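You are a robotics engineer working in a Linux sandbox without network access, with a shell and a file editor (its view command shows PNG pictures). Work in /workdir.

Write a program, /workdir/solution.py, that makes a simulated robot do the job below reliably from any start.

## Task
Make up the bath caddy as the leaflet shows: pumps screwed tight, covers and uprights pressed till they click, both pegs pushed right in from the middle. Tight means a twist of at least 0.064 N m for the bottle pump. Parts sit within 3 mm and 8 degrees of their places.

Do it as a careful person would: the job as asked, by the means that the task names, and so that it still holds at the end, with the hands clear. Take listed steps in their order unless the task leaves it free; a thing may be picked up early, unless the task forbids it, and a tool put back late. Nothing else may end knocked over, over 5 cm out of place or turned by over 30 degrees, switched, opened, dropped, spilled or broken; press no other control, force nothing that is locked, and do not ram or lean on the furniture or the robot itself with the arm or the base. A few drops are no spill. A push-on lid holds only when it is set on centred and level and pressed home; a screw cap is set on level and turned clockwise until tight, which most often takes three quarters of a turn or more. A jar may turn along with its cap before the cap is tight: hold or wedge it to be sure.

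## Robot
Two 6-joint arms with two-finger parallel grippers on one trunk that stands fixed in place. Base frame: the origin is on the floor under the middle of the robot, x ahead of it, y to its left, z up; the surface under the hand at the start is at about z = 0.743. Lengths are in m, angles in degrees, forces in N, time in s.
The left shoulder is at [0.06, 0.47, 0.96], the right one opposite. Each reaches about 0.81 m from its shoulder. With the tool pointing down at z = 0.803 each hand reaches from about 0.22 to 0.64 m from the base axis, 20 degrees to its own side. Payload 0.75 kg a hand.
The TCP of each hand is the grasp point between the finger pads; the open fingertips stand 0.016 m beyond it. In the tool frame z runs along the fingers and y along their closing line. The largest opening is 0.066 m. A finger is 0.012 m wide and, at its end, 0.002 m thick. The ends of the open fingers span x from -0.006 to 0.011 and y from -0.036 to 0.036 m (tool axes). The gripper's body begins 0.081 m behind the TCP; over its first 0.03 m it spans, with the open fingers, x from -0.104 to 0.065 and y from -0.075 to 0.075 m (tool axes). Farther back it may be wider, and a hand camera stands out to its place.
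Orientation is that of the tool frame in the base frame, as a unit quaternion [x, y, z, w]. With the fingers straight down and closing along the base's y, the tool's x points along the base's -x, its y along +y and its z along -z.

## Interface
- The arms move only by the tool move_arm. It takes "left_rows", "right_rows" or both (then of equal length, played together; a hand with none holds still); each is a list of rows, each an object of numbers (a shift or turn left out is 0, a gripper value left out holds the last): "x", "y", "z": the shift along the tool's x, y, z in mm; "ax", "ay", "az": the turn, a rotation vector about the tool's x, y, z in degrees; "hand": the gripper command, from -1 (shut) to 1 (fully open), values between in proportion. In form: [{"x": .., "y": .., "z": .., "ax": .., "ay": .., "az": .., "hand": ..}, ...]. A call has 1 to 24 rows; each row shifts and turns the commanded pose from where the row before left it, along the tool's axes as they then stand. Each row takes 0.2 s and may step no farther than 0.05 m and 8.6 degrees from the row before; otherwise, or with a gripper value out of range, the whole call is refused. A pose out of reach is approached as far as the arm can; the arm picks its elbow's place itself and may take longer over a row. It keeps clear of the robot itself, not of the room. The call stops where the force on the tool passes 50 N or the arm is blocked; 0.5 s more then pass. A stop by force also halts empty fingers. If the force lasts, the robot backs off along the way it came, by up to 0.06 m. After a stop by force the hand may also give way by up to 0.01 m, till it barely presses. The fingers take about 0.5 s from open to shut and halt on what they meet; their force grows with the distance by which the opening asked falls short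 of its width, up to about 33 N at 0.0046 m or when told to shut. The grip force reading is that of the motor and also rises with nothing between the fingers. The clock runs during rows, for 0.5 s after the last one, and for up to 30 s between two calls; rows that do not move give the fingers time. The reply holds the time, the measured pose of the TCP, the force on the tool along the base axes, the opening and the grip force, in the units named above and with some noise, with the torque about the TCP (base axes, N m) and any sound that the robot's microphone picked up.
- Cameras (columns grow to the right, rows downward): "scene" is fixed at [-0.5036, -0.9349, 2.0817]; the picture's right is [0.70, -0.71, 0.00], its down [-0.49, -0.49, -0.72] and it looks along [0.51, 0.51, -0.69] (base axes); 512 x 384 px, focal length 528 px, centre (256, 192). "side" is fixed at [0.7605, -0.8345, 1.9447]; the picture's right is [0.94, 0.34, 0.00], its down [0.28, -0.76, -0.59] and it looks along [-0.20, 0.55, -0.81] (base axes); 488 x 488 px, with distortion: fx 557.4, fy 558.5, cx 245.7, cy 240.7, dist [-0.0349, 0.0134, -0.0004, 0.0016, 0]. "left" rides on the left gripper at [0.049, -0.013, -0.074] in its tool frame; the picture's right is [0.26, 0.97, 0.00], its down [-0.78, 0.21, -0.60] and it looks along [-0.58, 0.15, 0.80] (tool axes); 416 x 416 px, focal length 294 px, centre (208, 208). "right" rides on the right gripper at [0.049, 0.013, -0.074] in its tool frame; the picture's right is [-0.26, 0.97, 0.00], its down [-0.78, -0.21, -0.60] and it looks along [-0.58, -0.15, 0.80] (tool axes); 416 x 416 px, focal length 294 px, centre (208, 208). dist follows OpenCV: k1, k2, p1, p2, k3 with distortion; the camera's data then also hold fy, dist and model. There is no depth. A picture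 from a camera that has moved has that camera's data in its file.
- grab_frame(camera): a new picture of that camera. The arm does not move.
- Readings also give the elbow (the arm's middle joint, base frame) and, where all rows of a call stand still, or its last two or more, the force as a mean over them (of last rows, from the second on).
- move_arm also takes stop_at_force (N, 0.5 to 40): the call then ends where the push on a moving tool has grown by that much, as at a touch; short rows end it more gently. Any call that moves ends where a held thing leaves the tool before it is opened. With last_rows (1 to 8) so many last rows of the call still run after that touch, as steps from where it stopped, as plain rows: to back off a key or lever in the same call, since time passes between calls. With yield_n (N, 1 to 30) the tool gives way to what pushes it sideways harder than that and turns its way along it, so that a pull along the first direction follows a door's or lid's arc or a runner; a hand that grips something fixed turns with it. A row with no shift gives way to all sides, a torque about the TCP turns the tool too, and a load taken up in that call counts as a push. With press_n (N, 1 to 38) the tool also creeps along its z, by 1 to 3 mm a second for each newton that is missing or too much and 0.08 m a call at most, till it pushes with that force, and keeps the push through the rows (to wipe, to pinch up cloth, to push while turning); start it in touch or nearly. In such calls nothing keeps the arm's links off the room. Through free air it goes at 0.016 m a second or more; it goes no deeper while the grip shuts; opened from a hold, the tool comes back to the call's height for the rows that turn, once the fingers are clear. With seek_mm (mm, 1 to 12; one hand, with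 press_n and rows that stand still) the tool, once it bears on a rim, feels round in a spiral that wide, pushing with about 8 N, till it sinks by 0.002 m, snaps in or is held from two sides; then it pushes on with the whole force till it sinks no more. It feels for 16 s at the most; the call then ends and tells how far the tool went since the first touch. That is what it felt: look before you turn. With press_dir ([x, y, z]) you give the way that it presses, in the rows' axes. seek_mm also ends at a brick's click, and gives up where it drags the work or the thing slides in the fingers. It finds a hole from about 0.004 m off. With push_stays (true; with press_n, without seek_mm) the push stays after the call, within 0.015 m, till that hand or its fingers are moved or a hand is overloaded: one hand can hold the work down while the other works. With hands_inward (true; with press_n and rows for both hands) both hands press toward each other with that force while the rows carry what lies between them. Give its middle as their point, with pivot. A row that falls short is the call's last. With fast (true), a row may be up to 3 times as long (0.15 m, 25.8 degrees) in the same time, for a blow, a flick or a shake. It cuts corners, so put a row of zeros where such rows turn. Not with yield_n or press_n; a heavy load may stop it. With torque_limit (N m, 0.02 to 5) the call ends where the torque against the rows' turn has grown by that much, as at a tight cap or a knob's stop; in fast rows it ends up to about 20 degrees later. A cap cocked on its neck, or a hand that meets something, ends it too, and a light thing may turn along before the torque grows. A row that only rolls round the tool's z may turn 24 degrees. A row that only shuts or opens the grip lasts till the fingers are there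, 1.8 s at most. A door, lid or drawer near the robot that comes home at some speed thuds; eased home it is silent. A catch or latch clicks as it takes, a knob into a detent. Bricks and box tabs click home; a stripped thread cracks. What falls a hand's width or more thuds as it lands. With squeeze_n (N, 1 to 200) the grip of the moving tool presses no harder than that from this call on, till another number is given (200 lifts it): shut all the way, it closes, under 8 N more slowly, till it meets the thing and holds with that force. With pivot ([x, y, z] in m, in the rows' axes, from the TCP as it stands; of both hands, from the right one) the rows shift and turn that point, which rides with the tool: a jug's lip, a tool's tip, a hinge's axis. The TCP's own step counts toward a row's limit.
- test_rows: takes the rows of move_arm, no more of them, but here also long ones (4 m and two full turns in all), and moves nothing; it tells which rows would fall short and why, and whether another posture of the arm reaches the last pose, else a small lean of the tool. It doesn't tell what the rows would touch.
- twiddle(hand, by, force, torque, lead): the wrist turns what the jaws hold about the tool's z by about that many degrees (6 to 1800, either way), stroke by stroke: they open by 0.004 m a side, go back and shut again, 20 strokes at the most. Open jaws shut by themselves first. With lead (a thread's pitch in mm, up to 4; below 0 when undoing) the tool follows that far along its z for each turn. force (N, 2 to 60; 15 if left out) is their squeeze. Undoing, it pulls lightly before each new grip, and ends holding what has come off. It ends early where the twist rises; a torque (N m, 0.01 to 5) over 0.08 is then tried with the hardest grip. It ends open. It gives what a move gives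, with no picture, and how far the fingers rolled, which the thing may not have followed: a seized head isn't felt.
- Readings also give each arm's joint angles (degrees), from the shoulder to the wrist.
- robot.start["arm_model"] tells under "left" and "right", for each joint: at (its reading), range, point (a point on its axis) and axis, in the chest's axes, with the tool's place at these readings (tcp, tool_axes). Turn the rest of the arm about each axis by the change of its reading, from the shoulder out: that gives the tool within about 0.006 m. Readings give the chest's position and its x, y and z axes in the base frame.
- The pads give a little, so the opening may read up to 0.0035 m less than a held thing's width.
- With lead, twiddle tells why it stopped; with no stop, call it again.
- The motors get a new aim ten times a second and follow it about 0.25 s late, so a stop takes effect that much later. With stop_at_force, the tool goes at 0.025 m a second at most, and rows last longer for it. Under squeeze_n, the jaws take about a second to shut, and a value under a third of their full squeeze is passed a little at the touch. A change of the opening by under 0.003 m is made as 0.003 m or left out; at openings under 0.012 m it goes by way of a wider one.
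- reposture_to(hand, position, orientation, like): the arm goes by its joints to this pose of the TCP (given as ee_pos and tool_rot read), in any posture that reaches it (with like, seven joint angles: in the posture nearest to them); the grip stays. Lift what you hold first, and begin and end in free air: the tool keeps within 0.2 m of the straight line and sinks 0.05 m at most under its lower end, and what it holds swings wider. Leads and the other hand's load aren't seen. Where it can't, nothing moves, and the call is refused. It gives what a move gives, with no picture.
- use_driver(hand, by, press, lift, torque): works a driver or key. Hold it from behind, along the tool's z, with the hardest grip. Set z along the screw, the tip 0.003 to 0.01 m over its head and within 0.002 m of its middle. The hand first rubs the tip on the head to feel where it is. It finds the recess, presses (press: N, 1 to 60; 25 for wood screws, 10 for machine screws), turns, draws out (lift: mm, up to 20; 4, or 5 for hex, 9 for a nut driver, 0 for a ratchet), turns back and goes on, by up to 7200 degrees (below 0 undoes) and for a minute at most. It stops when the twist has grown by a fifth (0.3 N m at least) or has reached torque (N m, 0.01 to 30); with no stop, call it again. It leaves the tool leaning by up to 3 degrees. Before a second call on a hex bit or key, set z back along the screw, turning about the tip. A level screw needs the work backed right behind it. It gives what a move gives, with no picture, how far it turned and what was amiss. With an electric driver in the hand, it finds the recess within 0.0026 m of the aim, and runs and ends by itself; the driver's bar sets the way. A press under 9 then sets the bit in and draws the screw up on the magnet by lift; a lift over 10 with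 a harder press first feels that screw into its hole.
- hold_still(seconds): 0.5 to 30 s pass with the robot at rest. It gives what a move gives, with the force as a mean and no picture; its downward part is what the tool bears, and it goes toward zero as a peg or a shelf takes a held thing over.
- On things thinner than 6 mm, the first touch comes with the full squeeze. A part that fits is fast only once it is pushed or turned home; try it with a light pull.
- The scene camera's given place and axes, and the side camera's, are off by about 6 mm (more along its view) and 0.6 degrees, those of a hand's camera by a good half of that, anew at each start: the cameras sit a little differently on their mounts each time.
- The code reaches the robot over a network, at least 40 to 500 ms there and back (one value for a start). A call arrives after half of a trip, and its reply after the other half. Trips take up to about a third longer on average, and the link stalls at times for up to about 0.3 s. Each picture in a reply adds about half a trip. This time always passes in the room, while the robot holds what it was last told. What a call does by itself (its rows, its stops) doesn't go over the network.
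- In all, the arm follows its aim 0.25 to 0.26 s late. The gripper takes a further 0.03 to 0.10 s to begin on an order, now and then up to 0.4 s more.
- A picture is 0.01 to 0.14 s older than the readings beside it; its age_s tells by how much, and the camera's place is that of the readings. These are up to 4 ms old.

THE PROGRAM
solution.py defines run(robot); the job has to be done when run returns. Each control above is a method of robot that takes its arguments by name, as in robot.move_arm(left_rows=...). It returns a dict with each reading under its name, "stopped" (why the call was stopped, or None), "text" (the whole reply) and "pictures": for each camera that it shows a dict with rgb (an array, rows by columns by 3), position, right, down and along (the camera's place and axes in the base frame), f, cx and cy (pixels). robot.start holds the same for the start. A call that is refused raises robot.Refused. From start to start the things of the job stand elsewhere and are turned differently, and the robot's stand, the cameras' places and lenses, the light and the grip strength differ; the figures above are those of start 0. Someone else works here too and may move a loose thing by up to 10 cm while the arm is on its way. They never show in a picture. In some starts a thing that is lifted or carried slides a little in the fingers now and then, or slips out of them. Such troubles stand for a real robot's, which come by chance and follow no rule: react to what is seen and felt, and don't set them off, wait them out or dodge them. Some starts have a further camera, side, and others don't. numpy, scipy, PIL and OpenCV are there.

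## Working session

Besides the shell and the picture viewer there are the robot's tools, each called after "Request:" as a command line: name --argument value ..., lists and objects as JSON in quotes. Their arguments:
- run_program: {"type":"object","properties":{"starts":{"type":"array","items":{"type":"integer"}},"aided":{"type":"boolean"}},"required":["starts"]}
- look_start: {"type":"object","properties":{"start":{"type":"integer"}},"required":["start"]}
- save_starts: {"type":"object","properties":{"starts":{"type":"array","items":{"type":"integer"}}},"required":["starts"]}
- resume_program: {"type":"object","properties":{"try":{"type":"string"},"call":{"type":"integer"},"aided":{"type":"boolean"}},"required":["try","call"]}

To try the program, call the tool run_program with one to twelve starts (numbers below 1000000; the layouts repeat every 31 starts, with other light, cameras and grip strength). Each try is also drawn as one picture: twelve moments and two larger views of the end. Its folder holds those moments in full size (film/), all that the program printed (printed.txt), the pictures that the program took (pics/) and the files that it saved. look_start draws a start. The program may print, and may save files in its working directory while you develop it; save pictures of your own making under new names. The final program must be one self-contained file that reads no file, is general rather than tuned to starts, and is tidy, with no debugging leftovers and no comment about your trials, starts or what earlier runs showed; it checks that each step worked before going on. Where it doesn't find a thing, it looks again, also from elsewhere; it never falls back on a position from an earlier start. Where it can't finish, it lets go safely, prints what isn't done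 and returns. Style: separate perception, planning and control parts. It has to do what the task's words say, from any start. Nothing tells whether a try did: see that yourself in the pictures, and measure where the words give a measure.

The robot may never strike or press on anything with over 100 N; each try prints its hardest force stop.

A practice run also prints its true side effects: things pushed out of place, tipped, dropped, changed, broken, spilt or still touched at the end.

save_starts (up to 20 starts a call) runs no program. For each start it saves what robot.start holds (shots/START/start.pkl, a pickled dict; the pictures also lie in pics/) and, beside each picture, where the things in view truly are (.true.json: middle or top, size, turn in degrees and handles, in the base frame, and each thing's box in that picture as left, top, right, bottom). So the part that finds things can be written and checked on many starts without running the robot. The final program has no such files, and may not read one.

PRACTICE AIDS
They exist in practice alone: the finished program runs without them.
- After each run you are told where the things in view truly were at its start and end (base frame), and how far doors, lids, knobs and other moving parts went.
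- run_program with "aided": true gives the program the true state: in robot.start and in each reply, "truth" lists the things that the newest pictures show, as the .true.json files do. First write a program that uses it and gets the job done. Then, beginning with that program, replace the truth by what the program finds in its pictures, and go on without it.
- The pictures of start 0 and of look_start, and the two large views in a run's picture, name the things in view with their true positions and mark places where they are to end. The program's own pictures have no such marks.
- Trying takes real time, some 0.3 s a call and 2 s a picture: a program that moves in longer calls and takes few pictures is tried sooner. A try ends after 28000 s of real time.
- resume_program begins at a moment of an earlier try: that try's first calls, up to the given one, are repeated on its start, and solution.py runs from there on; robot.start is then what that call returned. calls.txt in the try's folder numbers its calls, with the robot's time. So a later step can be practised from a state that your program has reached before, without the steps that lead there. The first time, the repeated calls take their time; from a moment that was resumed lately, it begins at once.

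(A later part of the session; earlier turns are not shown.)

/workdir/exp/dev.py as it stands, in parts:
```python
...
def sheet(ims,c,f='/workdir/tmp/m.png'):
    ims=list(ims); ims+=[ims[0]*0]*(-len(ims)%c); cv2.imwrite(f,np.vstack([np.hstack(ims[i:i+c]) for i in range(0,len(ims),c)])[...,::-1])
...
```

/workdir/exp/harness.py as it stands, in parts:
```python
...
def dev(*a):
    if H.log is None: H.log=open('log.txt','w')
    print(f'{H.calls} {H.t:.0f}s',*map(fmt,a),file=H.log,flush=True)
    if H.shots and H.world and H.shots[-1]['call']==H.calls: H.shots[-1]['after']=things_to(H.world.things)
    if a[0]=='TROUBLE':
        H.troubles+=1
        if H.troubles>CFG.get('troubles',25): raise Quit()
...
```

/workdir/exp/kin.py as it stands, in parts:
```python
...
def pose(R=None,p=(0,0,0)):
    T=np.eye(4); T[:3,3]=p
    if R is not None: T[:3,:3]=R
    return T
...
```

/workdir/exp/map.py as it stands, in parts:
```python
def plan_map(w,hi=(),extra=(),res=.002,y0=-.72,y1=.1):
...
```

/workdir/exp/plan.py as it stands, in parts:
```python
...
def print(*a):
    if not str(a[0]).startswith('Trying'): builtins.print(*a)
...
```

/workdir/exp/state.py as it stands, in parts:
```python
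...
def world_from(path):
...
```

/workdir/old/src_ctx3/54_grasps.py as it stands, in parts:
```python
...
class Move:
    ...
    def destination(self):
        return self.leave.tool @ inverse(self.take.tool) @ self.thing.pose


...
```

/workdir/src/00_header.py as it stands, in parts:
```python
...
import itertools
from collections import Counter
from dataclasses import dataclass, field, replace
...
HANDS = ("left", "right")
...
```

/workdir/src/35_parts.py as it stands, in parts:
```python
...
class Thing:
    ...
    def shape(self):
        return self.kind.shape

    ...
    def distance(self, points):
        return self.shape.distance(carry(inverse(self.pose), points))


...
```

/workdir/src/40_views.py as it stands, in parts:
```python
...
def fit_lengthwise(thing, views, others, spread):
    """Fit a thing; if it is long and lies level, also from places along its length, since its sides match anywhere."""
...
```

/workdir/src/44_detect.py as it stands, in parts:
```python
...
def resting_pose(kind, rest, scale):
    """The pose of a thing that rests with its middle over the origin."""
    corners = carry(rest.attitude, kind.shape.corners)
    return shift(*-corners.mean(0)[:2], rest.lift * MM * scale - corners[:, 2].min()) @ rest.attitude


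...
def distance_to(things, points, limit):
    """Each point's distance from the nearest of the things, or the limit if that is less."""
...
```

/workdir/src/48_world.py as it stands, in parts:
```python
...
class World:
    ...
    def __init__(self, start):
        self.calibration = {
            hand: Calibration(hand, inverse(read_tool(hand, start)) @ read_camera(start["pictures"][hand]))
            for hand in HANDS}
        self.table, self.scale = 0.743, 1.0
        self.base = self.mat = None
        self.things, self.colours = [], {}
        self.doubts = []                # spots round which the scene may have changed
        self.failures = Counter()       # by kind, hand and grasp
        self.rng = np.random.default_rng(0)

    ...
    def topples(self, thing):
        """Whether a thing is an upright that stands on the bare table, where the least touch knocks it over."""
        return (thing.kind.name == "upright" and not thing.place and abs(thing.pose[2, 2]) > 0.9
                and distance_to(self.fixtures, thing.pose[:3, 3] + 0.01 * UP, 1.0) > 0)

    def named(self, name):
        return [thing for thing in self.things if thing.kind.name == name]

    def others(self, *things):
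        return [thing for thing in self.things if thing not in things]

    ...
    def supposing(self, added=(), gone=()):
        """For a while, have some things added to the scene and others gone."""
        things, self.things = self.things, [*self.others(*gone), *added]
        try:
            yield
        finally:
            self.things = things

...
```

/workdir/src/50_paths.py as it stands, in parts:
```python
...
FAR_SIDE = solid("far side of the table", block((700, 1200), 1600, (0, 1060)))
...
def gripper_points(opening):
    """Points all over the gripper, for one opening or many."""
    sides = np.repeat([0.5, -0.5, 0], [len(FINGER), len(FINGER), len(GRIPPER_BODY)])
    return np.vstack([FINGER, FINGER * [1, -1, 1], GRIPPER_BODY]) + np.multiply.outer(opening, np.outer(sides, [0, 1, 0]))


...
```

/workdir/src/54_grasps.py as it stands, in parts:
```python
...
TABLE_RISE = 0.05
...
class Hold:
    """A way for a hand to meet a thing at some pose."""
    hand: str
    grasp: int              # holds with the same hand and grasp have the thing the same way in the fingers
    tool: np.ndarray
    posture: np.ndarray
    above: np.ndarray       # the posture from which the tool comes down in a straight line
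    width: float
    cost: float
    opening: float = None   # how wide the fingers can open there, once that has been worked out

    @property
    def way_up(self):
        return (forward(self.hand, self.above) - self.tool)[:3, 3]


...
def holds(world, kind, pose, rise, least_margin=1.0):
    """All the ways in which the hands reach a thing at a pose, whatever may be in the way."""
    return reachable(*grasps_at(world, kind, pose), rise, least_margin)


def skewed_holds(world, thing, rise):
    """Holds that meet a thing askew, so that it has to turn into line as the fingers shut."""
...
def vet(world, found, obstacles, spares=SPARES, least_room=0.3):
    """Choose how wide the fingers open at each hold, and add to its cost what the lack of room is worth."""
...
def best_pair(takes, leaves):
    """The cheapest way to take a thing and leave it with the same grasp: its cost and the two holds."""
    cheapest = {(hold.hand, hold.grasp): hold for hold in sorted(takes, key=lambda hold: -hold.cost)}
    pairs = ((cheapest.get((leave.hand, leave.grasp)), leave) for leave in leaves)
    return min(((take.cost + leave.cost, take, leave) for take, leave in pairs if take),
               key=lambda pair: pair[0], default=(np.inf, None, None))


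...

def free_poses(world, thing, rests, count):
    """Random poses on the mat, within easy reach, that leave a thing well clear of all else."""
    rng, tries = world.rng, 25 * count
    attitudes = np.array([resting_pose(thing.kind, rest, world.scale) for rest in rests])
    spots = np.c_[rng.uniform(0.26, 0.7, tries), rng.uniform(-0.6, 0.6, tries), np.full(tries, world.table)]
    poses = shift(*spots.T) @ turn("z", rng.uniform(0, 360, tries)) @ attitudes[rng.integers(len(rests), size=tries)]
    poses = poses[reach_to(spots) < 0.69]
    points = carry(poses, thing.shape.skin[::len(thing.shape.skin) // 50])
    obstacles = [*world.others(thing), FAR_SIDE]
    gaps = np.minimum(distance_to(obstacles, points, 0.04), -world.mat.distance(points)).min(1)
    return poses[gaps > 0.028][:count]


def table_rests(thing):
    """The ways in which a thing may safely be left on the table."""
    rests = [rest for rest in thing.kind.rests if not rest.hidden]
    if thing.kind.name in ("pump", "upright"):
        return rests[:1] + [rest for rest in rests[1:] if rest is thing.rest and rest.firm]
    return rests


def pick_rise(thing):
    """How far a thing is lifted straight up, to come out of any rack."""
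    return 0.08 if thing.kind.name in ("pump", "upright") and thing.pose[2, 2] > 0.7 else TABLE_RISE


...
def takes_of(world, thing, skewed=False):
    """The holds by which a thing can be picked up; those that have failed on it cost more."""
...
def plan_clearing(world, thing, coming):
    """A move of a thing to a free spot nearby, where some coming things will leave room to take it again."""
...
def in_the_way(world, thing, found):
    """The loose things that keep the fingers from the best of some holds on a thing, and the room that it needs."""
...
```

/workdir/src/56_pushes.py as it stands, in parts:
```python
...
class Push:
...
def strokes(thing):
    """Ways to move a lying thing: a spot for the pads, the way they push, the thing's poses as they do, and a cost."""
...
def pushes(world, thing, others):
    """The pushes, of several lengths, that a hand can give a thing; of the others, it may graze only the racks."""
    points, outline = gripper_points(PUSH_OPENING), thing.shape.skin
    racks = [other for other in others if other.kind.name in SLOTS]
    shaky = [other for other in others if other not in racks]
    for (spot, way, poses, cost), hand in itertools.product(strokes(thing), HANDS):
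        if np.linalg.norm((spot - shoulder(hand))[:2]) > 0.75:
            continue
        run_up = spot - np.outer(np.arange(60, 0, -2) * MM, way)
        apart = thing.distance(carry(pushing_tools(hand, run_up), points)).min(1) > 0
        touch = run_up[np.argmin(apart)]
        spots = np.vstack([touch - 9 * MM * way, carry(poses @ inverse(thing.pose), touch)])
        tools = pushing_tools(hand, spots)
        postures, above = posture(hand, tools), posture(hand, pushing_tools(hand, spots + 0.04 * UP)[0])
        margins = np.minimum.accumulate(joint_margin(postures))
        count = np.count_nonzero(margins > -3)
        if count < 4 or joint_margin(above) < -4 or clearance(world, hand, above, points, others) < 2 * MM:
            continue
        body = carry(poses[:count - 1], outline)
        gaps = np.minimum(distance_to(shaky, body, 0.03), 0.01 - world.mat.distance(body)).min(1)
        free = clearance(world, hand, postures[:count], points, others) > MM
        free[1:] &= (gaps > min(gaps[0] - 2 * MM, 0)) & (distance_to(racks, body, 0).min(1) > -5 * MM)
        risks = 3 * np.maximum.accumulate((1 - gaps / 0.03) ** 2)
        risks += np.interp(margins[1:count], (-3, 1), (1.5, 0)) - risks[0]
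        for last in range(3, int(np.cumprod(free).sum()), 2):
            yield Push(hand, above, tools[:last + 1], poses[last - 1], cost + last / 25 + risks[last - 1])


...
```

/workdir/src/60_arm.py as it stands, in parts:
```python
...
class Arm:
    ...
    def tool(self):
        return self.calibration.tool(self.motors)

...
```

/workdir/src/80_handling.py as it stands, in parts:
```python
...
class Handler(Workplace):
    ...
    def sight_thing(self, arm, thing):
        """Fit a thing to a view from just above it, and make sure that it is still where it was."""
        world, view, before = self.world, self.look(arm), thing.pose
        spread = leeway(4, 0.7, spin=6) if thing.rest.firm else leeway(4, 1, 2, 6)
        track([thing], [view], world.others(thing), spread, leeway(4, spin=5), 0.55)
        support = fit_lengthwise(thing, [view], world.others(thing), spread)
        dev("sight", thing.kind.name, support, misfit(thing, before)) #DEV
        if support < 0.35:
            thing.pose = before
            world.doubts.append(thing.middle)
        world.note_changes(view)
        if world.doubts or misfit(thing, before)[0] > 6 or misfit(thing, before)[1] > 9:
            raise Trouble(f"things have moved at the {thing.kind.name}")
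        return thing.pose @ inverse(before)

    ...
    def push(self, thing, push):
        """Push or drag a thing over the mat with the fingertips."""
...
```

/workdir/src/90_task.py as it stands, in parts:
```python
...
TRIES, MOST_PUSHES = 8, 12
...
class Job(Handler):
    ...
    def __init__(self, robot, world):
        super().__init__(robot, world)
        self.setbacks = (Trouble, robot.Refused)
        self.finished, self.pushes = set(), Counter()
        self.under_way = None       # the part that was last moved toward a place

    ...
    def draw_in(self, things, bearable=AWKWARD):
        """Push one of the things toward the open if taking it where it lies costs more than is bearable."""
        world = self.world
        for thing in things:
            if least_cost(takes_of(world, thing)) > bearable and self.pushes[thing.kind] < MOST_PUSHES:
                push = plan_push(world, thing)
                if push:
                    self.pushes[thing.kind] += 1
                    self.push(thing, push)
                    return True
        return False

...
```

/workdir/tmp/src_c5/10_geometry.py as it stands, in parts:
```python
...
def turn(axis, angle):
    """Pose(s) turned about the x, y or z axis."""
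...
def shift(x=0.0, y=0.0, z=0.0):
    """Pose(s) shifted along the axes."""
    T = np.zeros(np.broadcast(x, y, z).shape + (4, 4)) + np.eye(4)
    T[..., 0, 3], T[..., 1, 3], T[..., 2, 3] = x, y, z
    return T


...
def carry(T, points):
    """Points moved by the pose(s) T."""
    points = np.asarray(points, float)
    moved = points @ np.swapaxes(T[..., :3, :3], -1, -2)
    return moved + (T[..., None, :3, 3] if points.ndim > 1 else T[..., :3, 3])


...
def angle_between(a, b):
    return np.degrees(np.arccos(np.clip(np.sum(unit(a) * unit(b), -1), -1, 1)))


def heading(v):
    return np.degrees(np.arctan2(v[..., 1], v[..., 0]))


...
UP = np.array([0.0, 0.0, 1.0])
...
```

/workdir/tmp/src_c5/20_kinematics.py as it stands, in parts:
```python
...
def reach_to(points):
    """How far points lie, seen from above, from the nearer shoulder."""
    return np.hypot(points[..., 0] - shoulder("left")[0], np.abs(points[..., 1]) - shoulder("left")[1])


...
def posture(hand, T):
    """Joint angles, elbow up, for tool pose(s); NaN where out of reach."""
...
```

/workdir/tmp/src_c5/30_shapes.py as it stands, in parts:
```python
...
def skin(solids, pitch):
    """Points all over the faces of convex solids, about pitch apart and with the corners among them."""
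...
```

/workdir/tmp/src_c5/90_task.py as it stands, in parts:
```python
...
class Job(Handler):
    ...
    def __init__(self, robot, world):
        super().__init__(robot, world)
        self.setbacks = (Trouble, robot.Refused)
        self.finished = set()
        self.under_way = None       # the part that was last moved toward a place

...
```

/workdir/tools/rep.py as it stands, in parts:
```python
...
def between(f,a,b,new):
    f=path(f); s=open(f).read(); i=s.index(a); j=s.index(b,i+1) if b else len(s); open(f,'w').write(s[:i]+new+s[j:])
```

View /workdir/tmp/m.png

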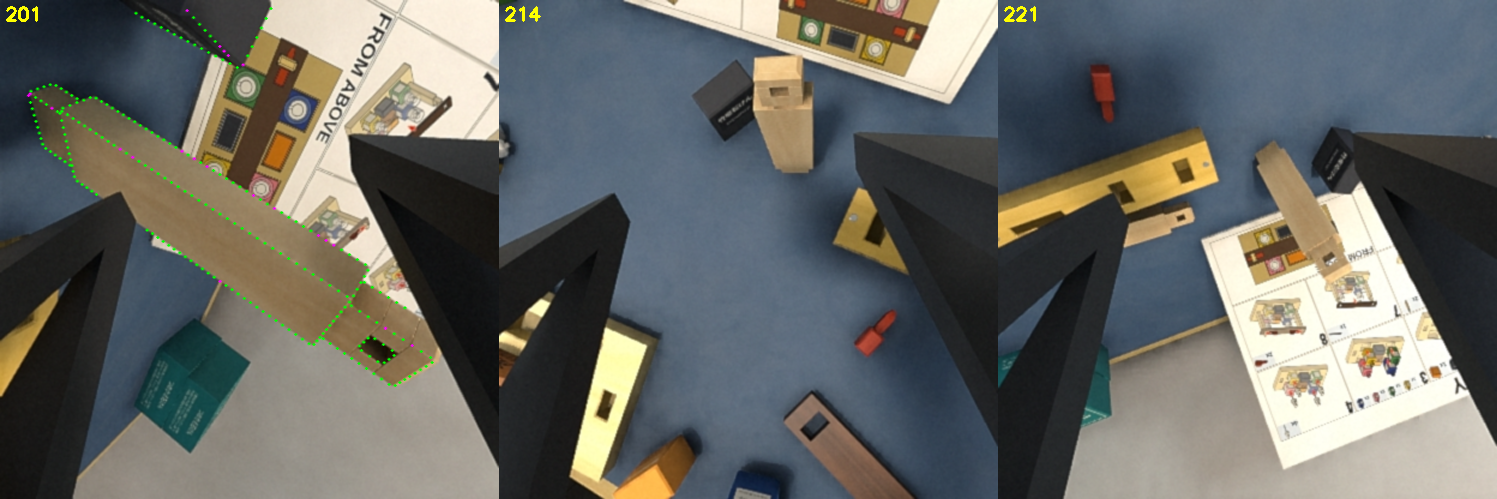

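```bash
cd /workdir && export OMP_NUM_THREADS=1; ls runs/042_start68/*.pkl runs/042_start79/*.pkl | xargs -n1 basename | tr '\n' ' '; sed -n 60,135p src/20_kinematics.py; cat src/50_paths.py | sed -n 1,62p; cat > tmp/a.py <<'E'
exec(open('/workdir/exp/dev.py').read())
for cp in ('042_start68/cp198','042_start68/cp352','040_start6/cp198'):
    w=world_from(f'runs/{cp}.pkl'); s=w.named('black soap')[0]
    print(cp,s.middle,heading(s.pose[:,0]),reach_to(s.middle),w.table,w.scale)
    for gone in ([],w.named('upright'),w.others(s)):
        with w.supposing(gone=gone):
            for sk in (False,True):
                T=sorted(takes_of(w,s,sk),key=lambda h:h.cost)
                print(len(gone),sk,len(T),[(h.hand[0],h.grasp,round(h.cost,1),round(h.width*1e3),h.posture.round().astype(int).tolist()) for h in T[:2]])
E
python tmp/a.py 2>&1 | sed 's/np.int64//g; s/np.float64//g'
```

```text
cp114.pkl cp169.pkl cp198.pkl cp316.pkl cp352.pkl ctl.pkl shots.pkl world.pkl cp113.pkl cp1168.pkl cp151.pkl cp175.pkl cp204.pkl cp241.pkl cp263.pkl cp299.pkl cp324.pkl cp356.pkl cp432.pkl cp515.pkl cp612.pkl cp774.pkl cp810.pkl cp850.pkl cp886.pkl cp958.pkl cp993.pkl ctl.pkl shots.pkl world.pkl def joint_step(hand, q, A, B):
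    """The small change of posture q that moves the tool from A to B."""
    return np.linalg.lstsq(jacobian(hand, q), pose_gap(A, B), rcond=1e-3)[0]


def posture(hand, T):
    """Joint angles, elbow up, for tool pose(s); NaN where out of reach."""
    upper = np.hypot(*UPPER_ARM)
    crank = np.degrees(np.arctan2(*UPPER_ARM))
    wrist = T[..., :3, 3] - T[..., :3, 2] * WRIST_TO_TCP - shoulder(hand)
    span = np.linalg.norm(wrist, axis=-1)
    with np.errstate(invalid="ignore"):
        rise = np.arccos((upper ** 2 + span ** 2 - FOREARM ** 2) / (2 * upper * span))
        bend = np.arccos((upper ** 2 + FOREARM ** 2 - span ** 2) / (2 * upper * FOREARM))
    q0 = heading(wrist)
    q1 = np.degrees(np.arctan2(np.hypot(wrist[..., 0], wrist[..., 1]), wrist[..., 2]) - rise) - crank
    q2 = 180 - np.degrees(bend) + crank
    M = turn("y", 90 - q1 - q2) @ turn("z", -q0) @ T @ turn("y", -90)
    q3 = np.degrees(np.arctan2(M[..., 1, 0], -M[..., 2, 0]))
    q4 = np.degrees(np.arccos(np.clip(M[..., 0, 0], -1, 1)))
    q5 = np.degrees(np.arctan2(M[..., 0, 1], M[..., 0, 2]))
    return np.stack([q0, q1, q2, q3, q4, q5], -1)


def joint_margin(q):
    """Degrees by which postures stay clear of the joint stops, a straight elbow and a straight wrist."""
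    low = np.array([-150, -70, 25, -168, 16, -168])
    high = np.array([150, 67, 165, 168, 118, 168])
    return np.nan_to_num(np.minimum(q - low, high - q).min(-1), nan=-99.0)


def steps_between(hand, postures):
    """The shifts (mm) and turns (degrees), along the tool's own axes, from each posture to the next."""
    poses = forward(hand, postures)
    steps = inverse(poses[:-1]) @ poses[1:]
    return steps[:, :3, 3] / MM, Rotation.from_matrix(steps[:, :3, :3]).as_rotvec(degrees=True)


def measure_path(hand, postures, stride, twist):
    """A path's postures, close together, and how far along each is in steps of stride mm or twist degrees."""
    count = len(postures)
    postures = respace(postures, np.arange(count), np.linspace(0, count - 1, (count - 1) * (60 // count + 2) + 1))
    shifts, turns = (np.linalg.norm(steps, axis=1) for steps in steps_between(hand, postures))
    swings = np.maximum(turns, 0.7 * np.abs(np.diff(postures, axis=0)).max(1))
    return postures, np.r_[0, np.cumsum(np.maximum(shifts / stride, swings / twist) + 1e-9)]


def droop(hand, q):
    """Degrees by which the arm's own weight pulls its soft joints from their command."""
    points, axes, tool = joint_axes(hand, q)
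    fore = points[3] - points[2]
    links = ((0.8, (points[1] + points[2]) / 2), (0.32, points[2] + 0.35 * fore), (0.41, points[2] + 0.85 * fore),
             (0.12, points[3] + 0.05 * tool[:3, 2]), (0.45, points[3] + 0.11 * tool[:3, 2] - 0.02 * tool[:3, 0]))
    torque = np.zeros(6)
    for count, (mass, centre) in enumerate(links, 2):
        torque[:count] += np.sum(axes * np.cross(centre - points, -9.81 * mass * UP), 1)[:count]
    return torque * [0, 0.17, 0.15, 1.0, 0.6, 0]


def pose_from(position, axes):
    T = shift(*position)
    T[:3, :3] = axes.as_matrix()
    return T


def read_tool(hand, reply):
    return pose_from(reply[f"{hand}_ee_pos"], Rotation.from_quat(reply[f"{hand}_tool_rot"]))


def read_camera(picture):
    axes = np.array([picture["right"], picture["down"], picture["along"]]).T
    return pose_from(picture["position"], Rotation.from_matrix(axes))


def read_joints(hand, reply):
    """The motors' angles, made finer than their rounded readings with the help of the tool's pose."""
# ======================================================================================================
# Planning: clearance, routes and viewpoints
# ======================================================================================================

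FULL_OPENING = 0.066
FINGER = skin(finger_solids(0.0)[1::2], 8)
BODY_SOLIDS = [block((-30, 27), 160, (-103, -67)), block((33, 73), 70, (-103, -61)),
               block((-109, -30), 52, (-135, -80)), block(70, 80, (-225, -103))]
GRIPPER_BODY = skin(BODY_SOLIDS, 22)
TRUNK = solid("trunk", block((-200, 170), 1240, (0, 835)), block((-200, 80), 400, (0, 2000)),
              *(drum(170, -160, 40, 8) + shoulder(hand) / MM for hand in HANDS))
FAR_SIDE = solid("far side of the table", block((700, 1200), 1600, (0, 1060)))
AMPLE = 0.02
BERTH = 0.015       # how much more room is left round a thing that topples easily


def gripper_points(opening):
    """Points all over the gripper, for one opening or many."""
    sides = np.repeat([0.5, -0.5, 0], [len(FINGER), len(FINGER), len(GRIPPER_BODY)])
    return np.vstack([FINGER, FINGER * [1, -1, 1], GRIPPER_BODY]) + np.multiply.outer(opening, np.outer(sides, [0, 1, 0]))


def room_for_arm(hand, q):
    """The room round an arm's gripper and forearm that the other arm keeps out of."""
    frames = link_frames(hand, q)
    forearm = np.vstack([block(90, 90, (-45, 45)) + (inverse(frames[-1]) @ joint)[:3, 3] / MM for joint in frames[2:4]])
    return solid("arm", block((-125, 90), 190, (-250, -45)), block(80, 150, (-45, 30)), forearm, pose=frames[-1])


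def room_from(world, obstacles, points):
    """Each point's distance from the obstacles, less the berth that some of them need."""
    return np.minimum(distance_to(obstacles, points, AMPLE),
                      distance_to(filter(world.topples, obstacles), points, AMPLE + BERTH) - BERTH)


def clearance(world, hand, postures, points, obstacles):
    """For each posture, how far the forearm and points that ride with the tool stay from the obstacles.

    The fingers' height is known so well that for them a millimetre over the table counts for five.
    """
    frames, worth = link_frames(hand, postures), np.where(points[..., 2] > -0.06, 5, 1)
    points = carry(frames[-1], points)
    gaps = np.minimum(room_from(world, obstacles, points), worth * (points[..., 2] - world.table)).min(-1)
    forearm = np.linspace(frames[2][..., :3, 3], frames[3][..., :3, 3], 8, axis=-2)
    return np.minimum(gaps, np.minimum(distance_to(obstacles, forearm, 0.07), forearm[..., 2] - world.table).min(-1) - 0.05)


def raised(hand, q, points, height, fold):
    """The posture with the elbow folded further and the shoulder lifted till the points clear the height."""
    q = q + np.array([0, -0.5, 1, 0, 0, 0]) * np.clip(150 - q[2], 0, fold)
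    while q[1] > -60 and carry(forward(hand, q), points)[:, 2].min() < height:
        q = q - [0, 2, 0, 0, 0, 0]
    return q


def rounded(hand, corners):
    """Evenly spaced postures through the corners, with the bends smoothed."""
    postures, marks = measure_path(hand, np.array(corners), 15, 5)
    postures = respace(postures, marks, np.linspace(0, marks[-1], int(marks[-1]) + 3))
    for _ in range(3):
        postures[1:-1] = (postures[:-2] + postures[1:-1] + postures[2:]) / 3
    return postures
042_start68/cp198 [ 0.72 -0.12  0.77] 171.21991907131573 0.7500628112025981 0.7465268361668792 0.9355828597454108
0 False 0 []
0 True 2 [('r', (136), (21.5), 57, [36, 67, 48, -73, 26, -39]), ('r', (137), (22.5), 57, [35, 66, 48, -73, 25, 141])]
2 False 0 []
2 True 15 [('r', (136), (10.2), 34, [32, 66, 43, -23, 25, -131]), ('r', (110), (10.6), 34, [31, 67, 41, -23, 26, -132])]
23 False 0 []
23 True 15 [('r', (136), (10.2), 34, [32, 66, 43, -23, 25, -131]), ('r', (110), (10.6), 34, [31, 67, 41, -23, 26, -132])]
042_start68/cp352 [ 0.73 -0.11  0.77] 152.30183071623958 0.7581945932550821 0.7465268361668792 0.9355828597454108
0 False 0 []
0 True 0 []
2 False 0 []
2 True 1 [('r', (294), (14.7), 59, [25, 68, 44, 45, 17, 131])]
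23 False 0 []
23 True 1 [('r', (294), (14.7), 59, [25, 68, 44, 45, 17, 131])]
040_start6/cp198 [ 0.72 -0.12  0.77] 171.05169035525864 0.7499453122792843 0.7466063404993635 0.9379334780666926
0 False 0 []
0 True 2 [('r', (136), (21.1), 58, [36, 67, 48, -73, 26, -39]), ('r', (137), (22.1), 58, [35, 66, 48, -73, 25, 141])]
2 False 0 []
2 True 15 [('r', (136), (10.2), 34, [32, 66, 43, -24, 25, -130]), ('r', (110), (10.6), 34, [31, 67, 41, -23, 26, -131])]
23 False 0 []
23 True 15 [('r', (136), (10.2), 34, [32, 66, 43, -24, 25, -130]), ('r', (110), (10.6), 34, [31, 67, 41, -23, 26, -131])]
```

```bash
cd /workdir && export OMP_NUM_THREADS=1; cat > tmp/a.py <<'E'
exec(open('/workdir/exp/dev.py').read())
w=world_from(f'runs/042_start68/cp198.pkl'); s=w.named('black soap')[0]
th,room=in_the_way(w,s,skewed_holds(w,s,pick_rise(s)))
print([(t.kind.name,t.middle) for t in th])
for u in w.named('upright'):
    T=sorted(takes_of(w,u),key=lambda h:h.cost); print(u.middle,u.pose[2,2],heading(u.pose[:,0]),w.topples(u),len(T),[(h.hand[0],int(h.grasp),round(h.cost,1),round(angle_between(h.tool[:3,2],-UP)),h.posture.round().astype(int).tolist()) for h in T[:4]])
    T=sorted(takes_of(w,u,True),key=lambda h:h.cost); print(len(T),[(h.hand[0],int(h.grasp),round(h.cost,1),round(angle_between(h.tool[:3,2],-UP)),h.posture.round().astype(int).tolist()) for h in T[:3]])
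    m=plan_clearing(w,u,room); print(m and (m.cost,m.destination[:3,3]))
E
python tmp/a.py 2>&1 | sed 's/np.int64//g; s/np.float64//g'; cat exp/map.py | head -30
```

```text
[('upright', array([ 0.71, -0.18,  0.83]))]
[ 0.71 -0.18  0.83] 0.999999528166377 23.880289261363345 True 10 [('r', 115, (1.4), 45, [24, 53, 54, 0, 28, 0]), ('r', 76, (1.8), 45, [24, 55, 55, 0, 25, 0]), ('r', 153, (1.9), 45, [24, 52, 53, 0, 30, 0]), ('r', 134, (2.0), 45, [24, 52, 55, 0, 28, 0])]
74 [('r', 115, (2.4), 45, [24, 53, 54, 0, 28, 0]), ('r', 76, (2.8), 45, [24, 55, 55, 0, 25, 0]), ('r', 153, (2.9), 45, [24, 52, 53, 0, 30, 0])]
None
[ 0.75 -0.36  0.75] 4.450732531968704e-07 37.869588253806846 False 0 []
0 []
None
def plan_map(w,hi=(),extra=(),res=.002,y0=-.72,y1=.1):
    im=np.full((int(.8/res),int((y1-y0)/res),3),255,np.uint8); pr=lambda P:np.c_[(y1-P[:,1])/res,(.95-P[:,0])/res].round().astype(np.int32)
    cv2.polylines(im,[cv2.convexHull(pr(w.mat.corners))],1,(150,150,255))
    for h in HANDS:
        for r in (.6,.7,.8): cv2.circle(im,tuple(pr(shoulder(h)[None])[0].tolist()),int(r/res),(200,200,200))
    for t in list(w.things)+list(extra):
        for s in t.shape.solids:
            cv2.polylines(im,[cv2.convexHull(pr(carry(t.pose,s)))],1,(0,160,0) if t in extra else (255,0,0) if t in hi else (0,0,0) if t.kind.pinches else (0,0,255))
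        if t.kind.pinches and not t.place: cv2.putText(im,t.kind.name[:3]+'%d'%((t.corners[:,2].max()-w.table)*1000),tuple(pr(t.middle[None])[0].tolist()),0,.33,(120,60,0))
    return im
```

```bash
cd /workdir && export OMP_NUM_THREADS=1; cat > tmp/a.py <<'E'
exec(open('/workdir/exp/dev.py').read()); exec(open('/workdir/exp/map.py').read())
w=world_from(f'runs/042_start68/cp198.pkl'); s=w.named('black soap')[0]
th,room=in_the_way(w,s,skewed_holds(w,s,pick_rise(s)))
u=th[0]; T=takes_of(w,u); print([int(h.grasp) for h in T],u.rest,table_rests(u)[0] is u.rest)
with w.supposing(room):
    P=free_poses(w,u,table_rests(u),150); print(len(P))
    print([round(best_pair(T,holds(w,u.kind,p,TABLE_RISE))[0],1) for p in P][:40])
w2=world_from(f'runs/042_start79/cp993.pkl');w3=world_from(f'runs/042_start79/cp1168.pkl')
sheet([plan_map(w,[u],[Thing(u.kind,p) for p in P],y1=.72),plan_map(w2,y1=.72),plan_map(w3,y1=.72)],2)
E
python tmp/a.py 2>&1 | sed 's/np.int64//g; s/np.float64//g' | tail -8;  tools/lg 042_start79 993 1170 'PUSH|sight|pushed|TROUBLE|MOVE' | cut -c1-150
```

```text
[115, 76, 153, 134, 94, 172, 36, 55, 382, 400] Rest(attitude=array([[1., 0., 0., 0.],
       [0., 1., 0., 0.],
       [0., 0., 1., 0.],
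       [0., 0., 0., 1.]]), period=180, lift=0, hidden=28, firm=False) False
19
[inf, inf, inf, (2.4), inf, inf, inf, inf, inf, inf, inf, inf, inf, inf, inf, inf, (2.6), (2.2), inf]
993 PUSH upright right cost 3.28 tilt 19.5 at [694.8 -143.1 740.3] 105.1 to [712 -142.2 740.3] 81.1
997 sight upright 0.82 [0.7 0.1]
998 pushed [0.8 -0.1 -0.5 -0.2 0 0.1]
1000 pushed [2.2 0.8 3.2 0.6 -0.2 -0.1]
1018 PUSH upright right cost 3.28 tilt 19.6 at [695.1 -143.2 740.3] 105.1 to [712.3 -142.3 740.3] 81.1
1021 sight upright 0.82 [1 0.1]
1022 pushed [-0.6 -0.1 -0.5 -0.1 0.1 -0.1]
1024 pushed [0.5 -0.4 1.3 0.1 -0.1 0.2]
1042 PUSH upright right cost 3.28 tilt 19.5 at [694.9 -143.3 740.3] 105.1 to [712 -142.4 740.3] 81.1
1045 sight upright 0.82 [1.1 0]
1046 pushed [-1.2 -0.8 -1.9 -0.4 0.4 -0]
1048 pushed [0.2 0.5 2.3 0.2 0 0.1]
1066 PUSH upright right cost 3.27 tilt 19.6 at [695 -143.1 740.3] 105.1 to [712.2 -142.2 740.3] 81.1
1068 sight upright 0.84 [8 0.2]
1068 TROUBLE things have moved at the upright
1068 PUSH upright right cost 3.10 tilt 20.8 at [693.6 -135.2 740.4] 104.9 to [710.8 -134.4 740.4] 80.9
1070 sight upright 0.82 [0.7 0.5]
1071 pushed [-0.5 0.1 -1.7 -0.1 0.3 -0]
1073 pushed [-0.2 -0.2 1 -0.3 -0.1 0.2]
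1091 PUSH upright right cost 3.27 tilt 19.6 at [695 -143.1 740.3] 105.1 to [712.2 -142.1 740.3] 81.1
1094 sight upright 0.82 [0.5 0]
1095 pushed [-0.4 -0.5 -0.5 -0 0.2 0]
1097 pushed [0.7 -0.8 0.6 -0.3 -0 -0.1]
1117 PUSH upright right cost 3.27 tilt 19.5 at [694.8 -143.1 740.3] 105.1 to [712 -142.1 740.3] 81.1
1120 sight upright 0.84 [8.1 0.1]
1120 TROUBLE things have moved at the upright
1120 PUSH upright right cost 3.11 tilt 20.9 at [693.8 -135.1 740.4] 105.0 to [711 -134.2 740.4] 81.0
1123 sight upright 0.86 [24 0]
1123 TROUBLE things have moved at the upright
1123 TROUBLE no plan
1138 PUSH upright right cost 3.28 tilt 19.5 at [694.9 -143.3 740.4] 105.1 to [712.1 -142.3 740.4] 81.1
1140 sight upright 0.82 [0.6 0.1]
1141 pushed [-1.7 -1.3 -6.3 -0.3 0.5 0.1]
1143 pushed [1.2 0.3 1.5 0.1 0.1 -0.1]
1161 PUSH upright right cost 3.27 tilt 19.5 at [694.9 -143.1 740.3] 105.1 to [712.1 -142.2 740.3] 81.1
1164 sight upright 0.83 [8.1 0.2]
1164 TROUBLE things have moved at the upright
1164 PUSH upright right cost 1.65 tilt 18.8 at [698 -150.6 740.5] 105.3 to [706.5 -149.1 740.5] 93.3
1166 sight upright 0.80 [8 0.4]
1166 TROUBLE things have moved at the upright
1166 PUSH upright right cost 3.28 tilt 19.8 at [695.5 -142.9 740.4] 105.0 to [712.7 -142 740.4] 81.0
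1168 sight upright 0.80 [8 0.1]
1168 TROUBLE things have moved at the upright
1168 TROUBLE no plan
```

View /workdir/tmp/m.png

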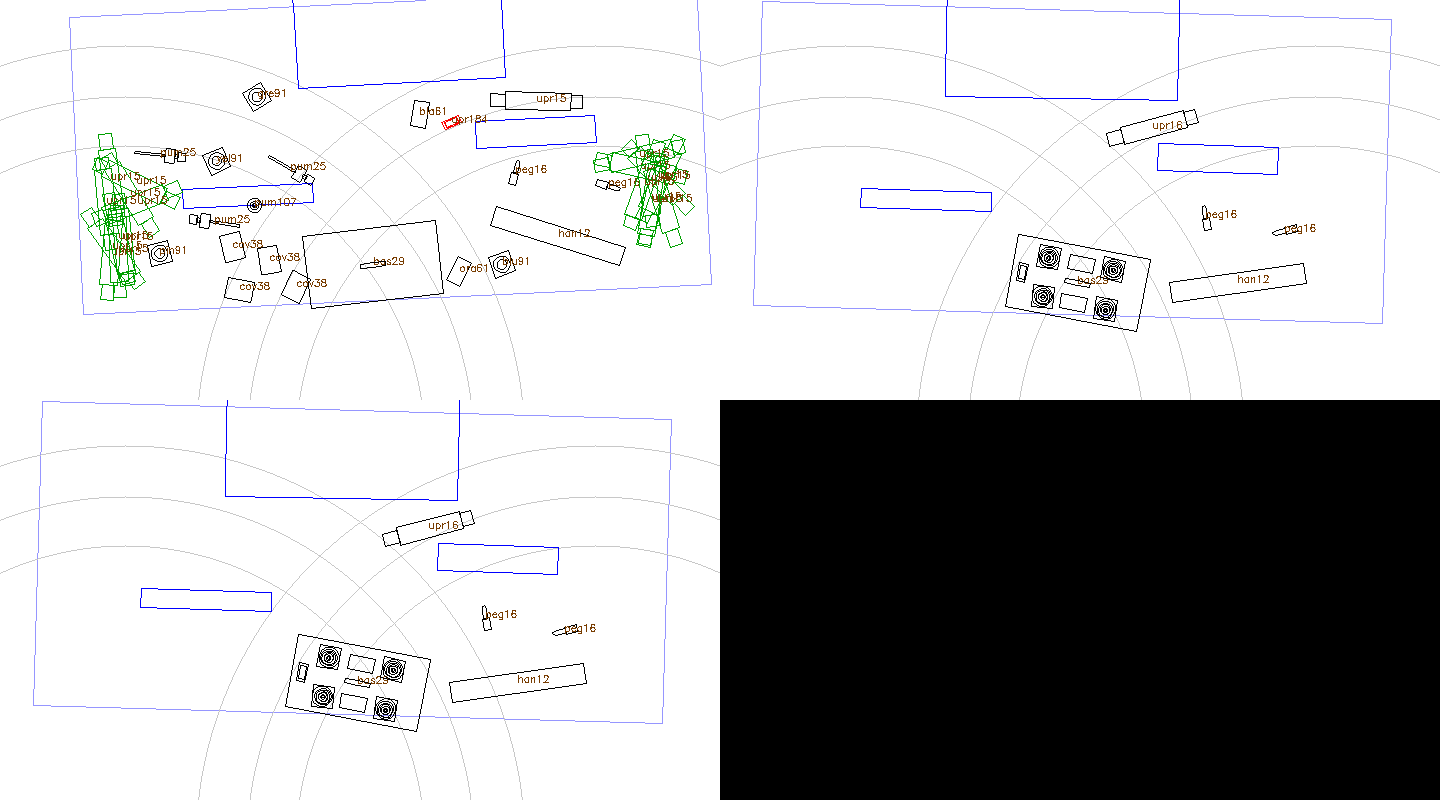

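```bash
cd /workdir && sed -n 150,248p src/40_views.py
```

```text
def find_edges(views, things, others, reach):
    found = (Edges(view, thing, others, reach) for view in views for thing in things)
    return [edges for edges in found if edges.count > 3]


def edge_support(found):
    """The share of the modelled edges that the pictures bear out; outlines count most."""
    if not found:
        return 0.0
    importance = np.concatenate([np.where(edges.outline, 1.0, 0.4) for edges in found])
    return float(np.concatenate([edges.hits() for edges in found]) @ importance / (importance.sum() + 5))


def robust_step(system, miss, weight, tolerance, spread, so_far):
    """One Gauss-Newton step that discounts outliers; spread is the prior's, so_far the way already gone."""
    step = np.zeros(system.shape[1])
    for slack in (3, 1.5, 1, 1):
        trust = weight / (1 + ((miss - system @ step) / (tolerance * slack)) ** 2)
        normal = system.T @ (system * trust[:, None]) + np.diag(spread ** -2.0)
        step = np.linalg.solve(normal, system.T @ (trust * miss) - so_far / spread ** 2)
    return step


def leeway(across=10.0, up=0.001, tilt=0.001, spin=15.0):
    """Prior spread of a pose: millimetres across and up, degrees of tilt and of spin."""
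    return np.r_[np.array([across, across, up]) * MM, np.radians([tilt, tilt, spin])]


def move_together(things, motion):
    """Move things as one body; a round thing alone is not spun about its axis, since no picture shows that."""
    for thing in things:
        pose = screw(unscrew(motion @ thing.pose))
        if len(things) == 1 and not thing.kind.period:
            pose[:3, :3] = (swing(thing.pose[:3, 2], pose[:3, 2]) @ thing.pose)[:3, :3]
        thing.pose = pose


def fit_things(things, views, others, spread, reaches=(5, 3, 2), frame=None):
    """Move the things, as one body, onto the edges in the views; returns the edges' support.

    The spread holds along and about the axes of the frame, by default an upright one in the first thing's middle.
    """
    frame = shift(*things[0].middle) if frame is None else frame
    so_far, found = np.zeros(6), []
    for reach in reaches:
        found = find_edges(views, things, [*things, *others], reach)
        if not found:
            break
        points, pulls, miss = map(np.concatenate, zip(*(edges.linearised() for edges in found)))
        blur = np.hypot(0.9, 0.4 * MM * np.linalg.norm(pulls, axis=1))
        points, pulls = carry(inverse(frame), points), pulls @ frame[:3, :3] / blur[:, None]
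        weight = np.concatenate([edges.weight for edges in found])
        step = robust_step(np.c_[pulls, np.cross(points, pulls)], miss / blur, weight, reach / 4, spread, so_far)
        so_far += step
        move_together(things, frame @ screw(step) @ inverse(frame))
    return edge_support(found)


def best_fit(things, views, others, spread, frame, jolts, handicap, enough=1.0):
    """Fit things from one jolted start after another until the support is enough, and keep the best fit."""
    start, best = things[0].pose, (-1.0, 0.0, None)
    for jolt in jolts:
        move_together(things, frame @ screw(jolt) @ inverse(frame) @ start @ inverse(things[0].pose))
        support = fit_things(things, views, others, spread, (9, 5, 3, 2), frame)
        best = max(best, (support - handicap * jolt.any(), support, things[0].pose), key=lambda trial: trial[0])
        if best[1] >= enough:
            break
    move_together(things, best[2] @ inverse(things[0].pose))
    return best[1]


def track(things, views, others, spread, scatter, enough, frame=None):
    """Fit things where they are thought to be and, while the support is not enough, from places scattered round."""
    frame = shift(*things[0].middle) if frame is None else frame
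    jolts = np.random.default_rng(0).normal(size=(24, 6)) * scatter * np.linspace(0, 1, 24)[:, None] ** 0.3
    return best_fit(things, views, others, spread, frame, jolts, 0.08, enough)


def fit_lengthwise(thing, views, others, spread):
    """Fit a thing; if it is long and lies level, also from places along its length, since its sides match anywhere."""
    extent = np.ptp(thing.shape.corners, axis=0)
    along = thing.pose[:3, extent.argmax()]
    slender = extent.max() > 3 * np.median(extent) and abs(along[2]) < 0.4
    jolts = np.outer((0, 8, -8, 16, -16, 24, -24, 34, -34) if slender else 0, np.r_[along[:2] * MM, np.zeros(4)])
    return best_fit([thing], views, others, spread, shift(*thing.middle), jolts, 0.015)


def best_views(thing, views, count):
    """The views that show most of a thing, from close by and from different sides."""
    points = carry(thing.pose, thing.shape.points[::max(1, len(thing.shape.points) // 30)])
    sights = np.array([view.eye for view in views]) - thing.middle
    merit = np.array([np.mean(view.room_at(points) > 1) for view in views]) / np.linalg.norm(sights, axis=1)
    chosen = []
    while len(chosen) < count and merit.max() > 0:
        chosen.append(merit.argmax())
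        merit *= np.clip(angle_between(sights, sights[chosen[-1]]) / 25, 0.3, 1)
        merit[chosen[-1]] = 0
    return [views[i] for i in chosen]
```

```bash
cd /workdir && export OMP_NUM_THREADS=1; grep -n "fit_lengthwise" src/*.py | cut -c1-140; tools/ed <<'E'
rep('40_','def fit_lengthwise(thing, views, others, spread):','def fit_lengthwise(thing, views, others, spread, handicap=0.015):','jolts, 0.015)','jolts, handicap)')
rep('80_','support = fit_lengthwise(thing, [view], world.others(thing), spread)','support = fit_lengthwise(thing, [view], world.others(thing), spread, 0.05)')
between('54_','def free_poses','def table_rests','''def free_poses(world, thing, rests, count):
    """Random poses on the mat, within easy reach, that leave a thing clear of all else, and well clear if they can."""
    rng, tries, obstacles = world.rng, 25 * count, [*world.others(thing), FAR_SIDE]
    attitudes = np.array([resting_pose(thing.kind, rest, world.scale) for rest in rests])
    roomy, cramped = [], []
    for _ in range(6):
        spots = np.c_[rng.uniform(0.26, 0.7, tries), rng.uniform(-0.6, 0.6, tries), np.full(tries, world.table)]
        poses = shift(*spots.T) @ turn("z", rng.uniform(0, 360, tries)) @ rng.choice(attitudes, tries)
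        poses = poses[reach_to(spots) < 0.69]
        points = carry(poses, thing.shape.skin[::len(thing.shape.skin) // 50])
        gaps = np.minimum(distance_to(obstacles, points, 0.04), -world.mat.distance(points)).min(1)
        roomy += list(poses[gaps > 0.028])
        cramped += list(poses[(gaps > 0.016) & (gaps <= 0.028)])
        if len(roomy) >= count:
            break
    return (roomy + cramped)[:count]


''')
rep('56_','np.arange(60, 0, -2)','np.arange(60, -20, -2)',
'''    hand: str
    above''','''    hand: str
    stroke: int
    above''',
'for (spot, way, poses, cost), hand in itertools.product(strokes(thing), HANDS):','for (stroke, (spot, way, poses, cost)), hand in itertools.product(enumerate(strokes(thing)), HANDS):',
'''        risks += np.interp(margins[1:count], (-3, 1), (1.5, 0)) - risks[0]
''','''        risks += np.interp(margins[1:count], (-3, 1), (1.5, 0)) - risks[0]
        risks += 0.3 * world.pushes[thing.kind].count(stroke) ** 2
''',
'yield Push(hand, above,','yield Push(hand, stroke, above,')
rep('48_','''        self.rng =''','''        self.pushes = defaultdict(list)     # the strokes that things of each kind have been given
        self.rng =''')
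rep('00_','import Counter','import Counter, defaultdict')
rep('90_','self.finished, self.pushes = set(), Counter()','self.finished = set()','self.pushes[thing.kind] < MOST_PUSHES','len(world.pushes[thing.kind]) < MOST_PUSHES','self.pushes[thing.kind] += 1','world.pushes[thing.kind].append(push.stroke)')
E
grep -n "pushes" exp/*.py tools/* | cut -c1-160; cat tools/plans; cat exp/state.py | cut -c1-220
```

```text
src/40_views.py:229:def fit_lengthwise(thing, views, others, spread):
src/44_detect.py:183:        edges = fit_lengthwise(thing, views, others, spread)
src/80_handling.py:44:        support = fit_lengthwise(thing, [view], world.others(thing), spread)
src/80_handling.py:95:                thing.score = fit_lengthwise(thing, views, world.others(thing), leeway(3, 1, 0.3, 0.3))
exp/plan.py:13:    def __init__(s): s.world=w; s.setbacks=(Trouble,); s.finished=set(); s.pushes=Counter(); s.arms={h:A() for h in HANDS}; A.clicks=0; s.under_w
#!/bin/bash
cd /workdir; export OMP_NUM_THREADS=1; printf "%s\n" "$@" | xargs -P2 -n1 python exp/plan.py 2>&1 | sed -E 's/ (tok|soa|bot|pum|cov|upr|han|peg):[LR][0-9]+(\/[0-9]+)?( |$)/ /g; s/ (tok|soa|bot|pum|cov|upr|han|peg):[LR][0-9]+(\/[0-9]+)?( |$)/ /g' | cut -c1-260
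import pickle
PLACES=[p for s in LEAFLET for p in s]
def things_to(ts): return [(t.kind.name,t.pose.copy(),t.kind.rests.index(t.rest) if t.rest in t.kind.rests else -1,PLACES.index(t.place) if t.place else None,t.score,None if t.kind.name in KINDS else t.shape.solids[0]) f
def things_from(T): return [Thing(KINDS[n],p,KINDS[n].rests[r] if r>=0 else Rest(firm=False),sc,None if s is None else PLACES[s]) if c is None else solid(n,c/MM,pose=p) for n,p,r,s,sc,c in T]
def world_to(w,path,**extra):
    pickle.dump(dict(errors={h:w.calibration[h].errors for h in HANDS},mounts={h:w.calibration[h].given_mount for h in HANDS},mat=(w.mat.pose,w.mat.shape.solids[0]),table=w.table,scale=w.scale,colours=w.colours,things=th
def world_from(path):
    W=pickle.load(open(path,'rb')); w=World(pickle.load(open('/workdir/shots/0/start.pkl','rb')))
    w.calibration={h:Calibration(h,W['mounts'][h]) for h in HANDS}
    w.scale=KINDS['base'].shape.corners[:,2].max()/.028; w.rescale(W['table']-w.table,W['scale']/w.scale)
    for h in HANDS: w.calibration[h].correct(W['errors'][h])
    w.things=things_from(W['things']); w.base=w.named('base')[0]
    w.mat=solid('mat',W['mat'][1]/MM,pose=W['mat'][0]); w.colours=W.get('colours') or pickle.load(open(path.rsplit('/',1)[0]+'/world.pkl','rb')).get('colours') or {h:(m,m+[.11,-.1,0]) for h,m in W['mat_colours'].items()}
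    return w
```

```bash
cd /workdir && time tools/plans 042_start68 042_start79 032_start19 037_start49 011_start6 032_start17; cat exp/plan.py | cut -c1-250
```

```text
042_start79: sur [handle]R0 [base]L45 soa:L45(2/8) bot:L15 pum STUCK cov:L15 upr !no plan upr !no plan t24
042_start68: sur [blue bottle]R0 [cover]L0 [base]R45 soa:R60(21/26) bot:L60(5/9) pum:L21(3/7) pum:L22(5/8) pum:L15(8/18):L46 cov:L45 upr PUSH(upr 5) PUSH(upr 2):R45 upr:R15(3/12):R15 t40
032_start19: sur bot:L15 pum:L16 cov:L15 cov:L0:R30 upr PUSH(upr 4):R30(7/17):R45 upr !no plan upr !no plan t92
011_start6: sur [blue bottle]R0 [cover]L0 [base]R45 soa:R60(21/26) bot:L60(6/10) pum:L19(3/7) pum:L15(5/13):L46 pum:L14(8/18):L46 cov:L45 upr PUSH(upr 5) PUSH(upr 2):R45 upr:R15(3/12):R15 t45
037_start49: sur [handle]R0 [base]L0 tok !no plan:R74(8/26):L30(6/11) bot:L15 pum:L8 pum:L13(5/13):L31 pum [cover]L0 [cover]L0:L41(9/18):R16 cov:L30 upr !no plan upr !no plan t134
032_start17: sur [handle]R0 [base]L45 soa:L45(4/8) bot:L15 pum STUCK cov:L15 upr PUSH(upr 3) PUSH(upr 4) PUSH(upr 5) PUSH(upr 1) PUSH(upr 2) PUSH(upr 2):R0(2/7) peg:R0:R30 t56
exec(open('/workdir/exp/dev.py').read())
for f in sorted(glob.glob('/workdir/src/[5-9]*.py')): exec(compile(open(f).read(),f,'exec'))
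run_=sys.argv[1]; w=world_from(f'/workdir/runs/{run_}/world.pkl'); out=run_+':'; t0=time.time(); TRIES=4
w.base.pose=max(w.base.pose@turn("z",[0,180]),key=lambda p:p[0,0]-p[1,0])
def tilt(h): return '%.0f'%angle_between(h.tool[:3,2],-UP)
def say(s):
    global out; out+=s
def dev(*a):
    if a[0]=='TROUBLE' and not out.endswith(str(a[1])): say(' !'+str(a[1]))
def checkpoint(j,t): say(' '+str(t).split()[-1][:3])
class A: pass
class Dry(Job):
    def __init__(s): s.world=w; s.setbacks=(Trouble,); s.finished=set(); s.pushes=Counter(); s.arms={h:A() for h in HANDS}; A.clicks=0; s.under_way=None
    def tidy_up(s): pass
    def search(s): say(' STUCK'); world_to(w,f'/workdir/tmp/stuck_{run_}.pkl'); raise StopIteration
    def carry_out(s,m,place=None):
        say((':' if place else ' ['+m.thing.kind.name+']')+f"{m.take.hand[0].upper()}{tilt(m.take)}"+(f"({m.take.cost:.0f}/{m.cost:.0f})" if m.cost>6 else ''))
        m.thing.pose=m.destination; m.thing.rest=min(m.thing.kind.rests,key=lambda r:abs(r.attitude[2,2]-m.destination[2,2])); return A if place and m.final else None
    def push(s,t,d): say(' PUSH(%s %.0f)'%(t.kind.name[:3],d.cost)); t.pose=d.outcome
    def inspect(s,*a): return True
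    def screw_tight(s,t): h,x=plan_stroke(w,t); say(f'/{x:.0f}' if x<320 else ''); t.pose=w.seat(t.place); return True
    def press_home(s,t): h=plan_press(w,t); say(f'/{tilt(h)}' if h.tool[2,2]>-.99 else ''); return True
    def squeeze_home(s,t): t.pose=w.seat(t.place); h=plan_squeeze(w,t); say(f'/{tilt(h)}' if h.tool[2,2]>-.99 else ''); return True
    def complete(s,p):
        try: return Job.complete(s,p)
        except StopIteration:
            for t in w.loose:
                if t.kind.name==p.part: say(fmt3(t.middle)); t.place=p; t.pose=w.seat(p); break
            s.finished.add(p); return True
fmt3=lambda p:'(%.2f,%.2f,%.2f)'%tuple(p)
import builtins
def print(*a):
    if not str(a[0]).startswith('Trying'): builtins.print(*a)
Dry().make_up_caddy()
print(out,'t%.0f'%(time.time()-t0))
real	3m51.678s
user	6m42.086s
sys	0m5.759s
```

```bash
cd /workdir && export OMP_NUM_THREADS=1; cat > tmp/a.py <<'E'
exec(open('/workdir/exp/dev.py').read()); exec(open('/workdir/exp/map.py').read())
w=world_from(f'runs/042_start68/cp198.pkl'); s=w.named('black soap')[0]
th,room=in_the_way(w,s,skewed_holds(w,s,pick_rise(s)))
u=th[0]; T=takes_of(w,u)
with w.supposing(room):
    P=free_poses(w,u,table_rests(u),150); print(len(P))
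    for p in P:
        c,a,b=best_pair(T,holds(w,u.kind,p,TABLE_RISE))
        if b:
            vet(w,[b],w.others(u)); pts=carry(b.tool,gripper_points(b.width)); print(round(c,1),b.grasp,b.cost,round(angle_between(b.tool[:3,2],-UP)),b.posture.round(),(pts[:,2].min()-w.table)*1e3)
print(plan_clearing(w,u,room))
E
python tmp/a.py 2>&1 | sed 's/np.int64//g; s/np.float64//g' | tail -22 | cut -c1-150
```

```text
2.4 115 inf 45 [-25.  39. 111. 104.  28.  44.] -9.933011547081595
2.2 115 inf 45 [-32.  50.  83.  57.  57.  59.] -9.933011547081595
2.3 115 inf 45 [-34.  45.  95.  63.  51.  54.] -9.933011547081595
2.2 115 inf 45 [  9.  50.  84. -42.  73. -43.] -9.933011547081595
2.2 115 inf 45 [-41.  43. 100.  52.  61.  42.] -9.933011547081595
2.2 115 inf 45 [-40.  44.  99.  52.  61.  43.] -9.933011547081595
3.3 115 inf 45 [ -10.   33.  126. -159.   25.  -10.] -9.933011547081595
2.2 115 inf 45 [ 14.  55.  72. -39.  81. -45.] -9.933011547081595
3.3 115 inf 45 [ -10.   33.  127. -162.   25.   -9.] -9.933011547081595
2.5 115 inf 45 [-26.  34. 123. 121.  29.  28.] -9.933011547081595
2.8 115 inf 45 [ 22.  64.  55. -35.  92. -45.] -9.933011547081595
2.4 115 inf 45 [-31.  37. 116.  92.  36.  41.] -9.933011547081595
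2.2 115 inf 45 [-40.  43. 100.  54.  60.  44.] -9.933011547081595
2.2 115 inf 45 [-28.  57.  69.  39.  82.  46.] -9.933011547081595
2.2 115 inf 45 [ 13.  56.  70. -38.  82. -44.] -9.933011547081595
4.3 153 inf 45 [  -9.   33.  127. -166.   25.   -7.] -9.933011547081595
2.2 115 inf 45 [-37.  47.  91.  49.  66.  46.] -9.933011547081595
2.3 115 inf 45 [-31.  43. 101.  76.  41.  54.] -9.933011547081595
2.3 115 inf 45 [-32.  44.  98.  71.  44.  55.] -9.933011547081595
4.2 153 inf 45 [-19.  33. 126. 157.  25.  11.] -9.933011547081595
2.3 115 inf 45 [  7.  41. 105. -70.  47. -48.] -9.933011547081595
None
```

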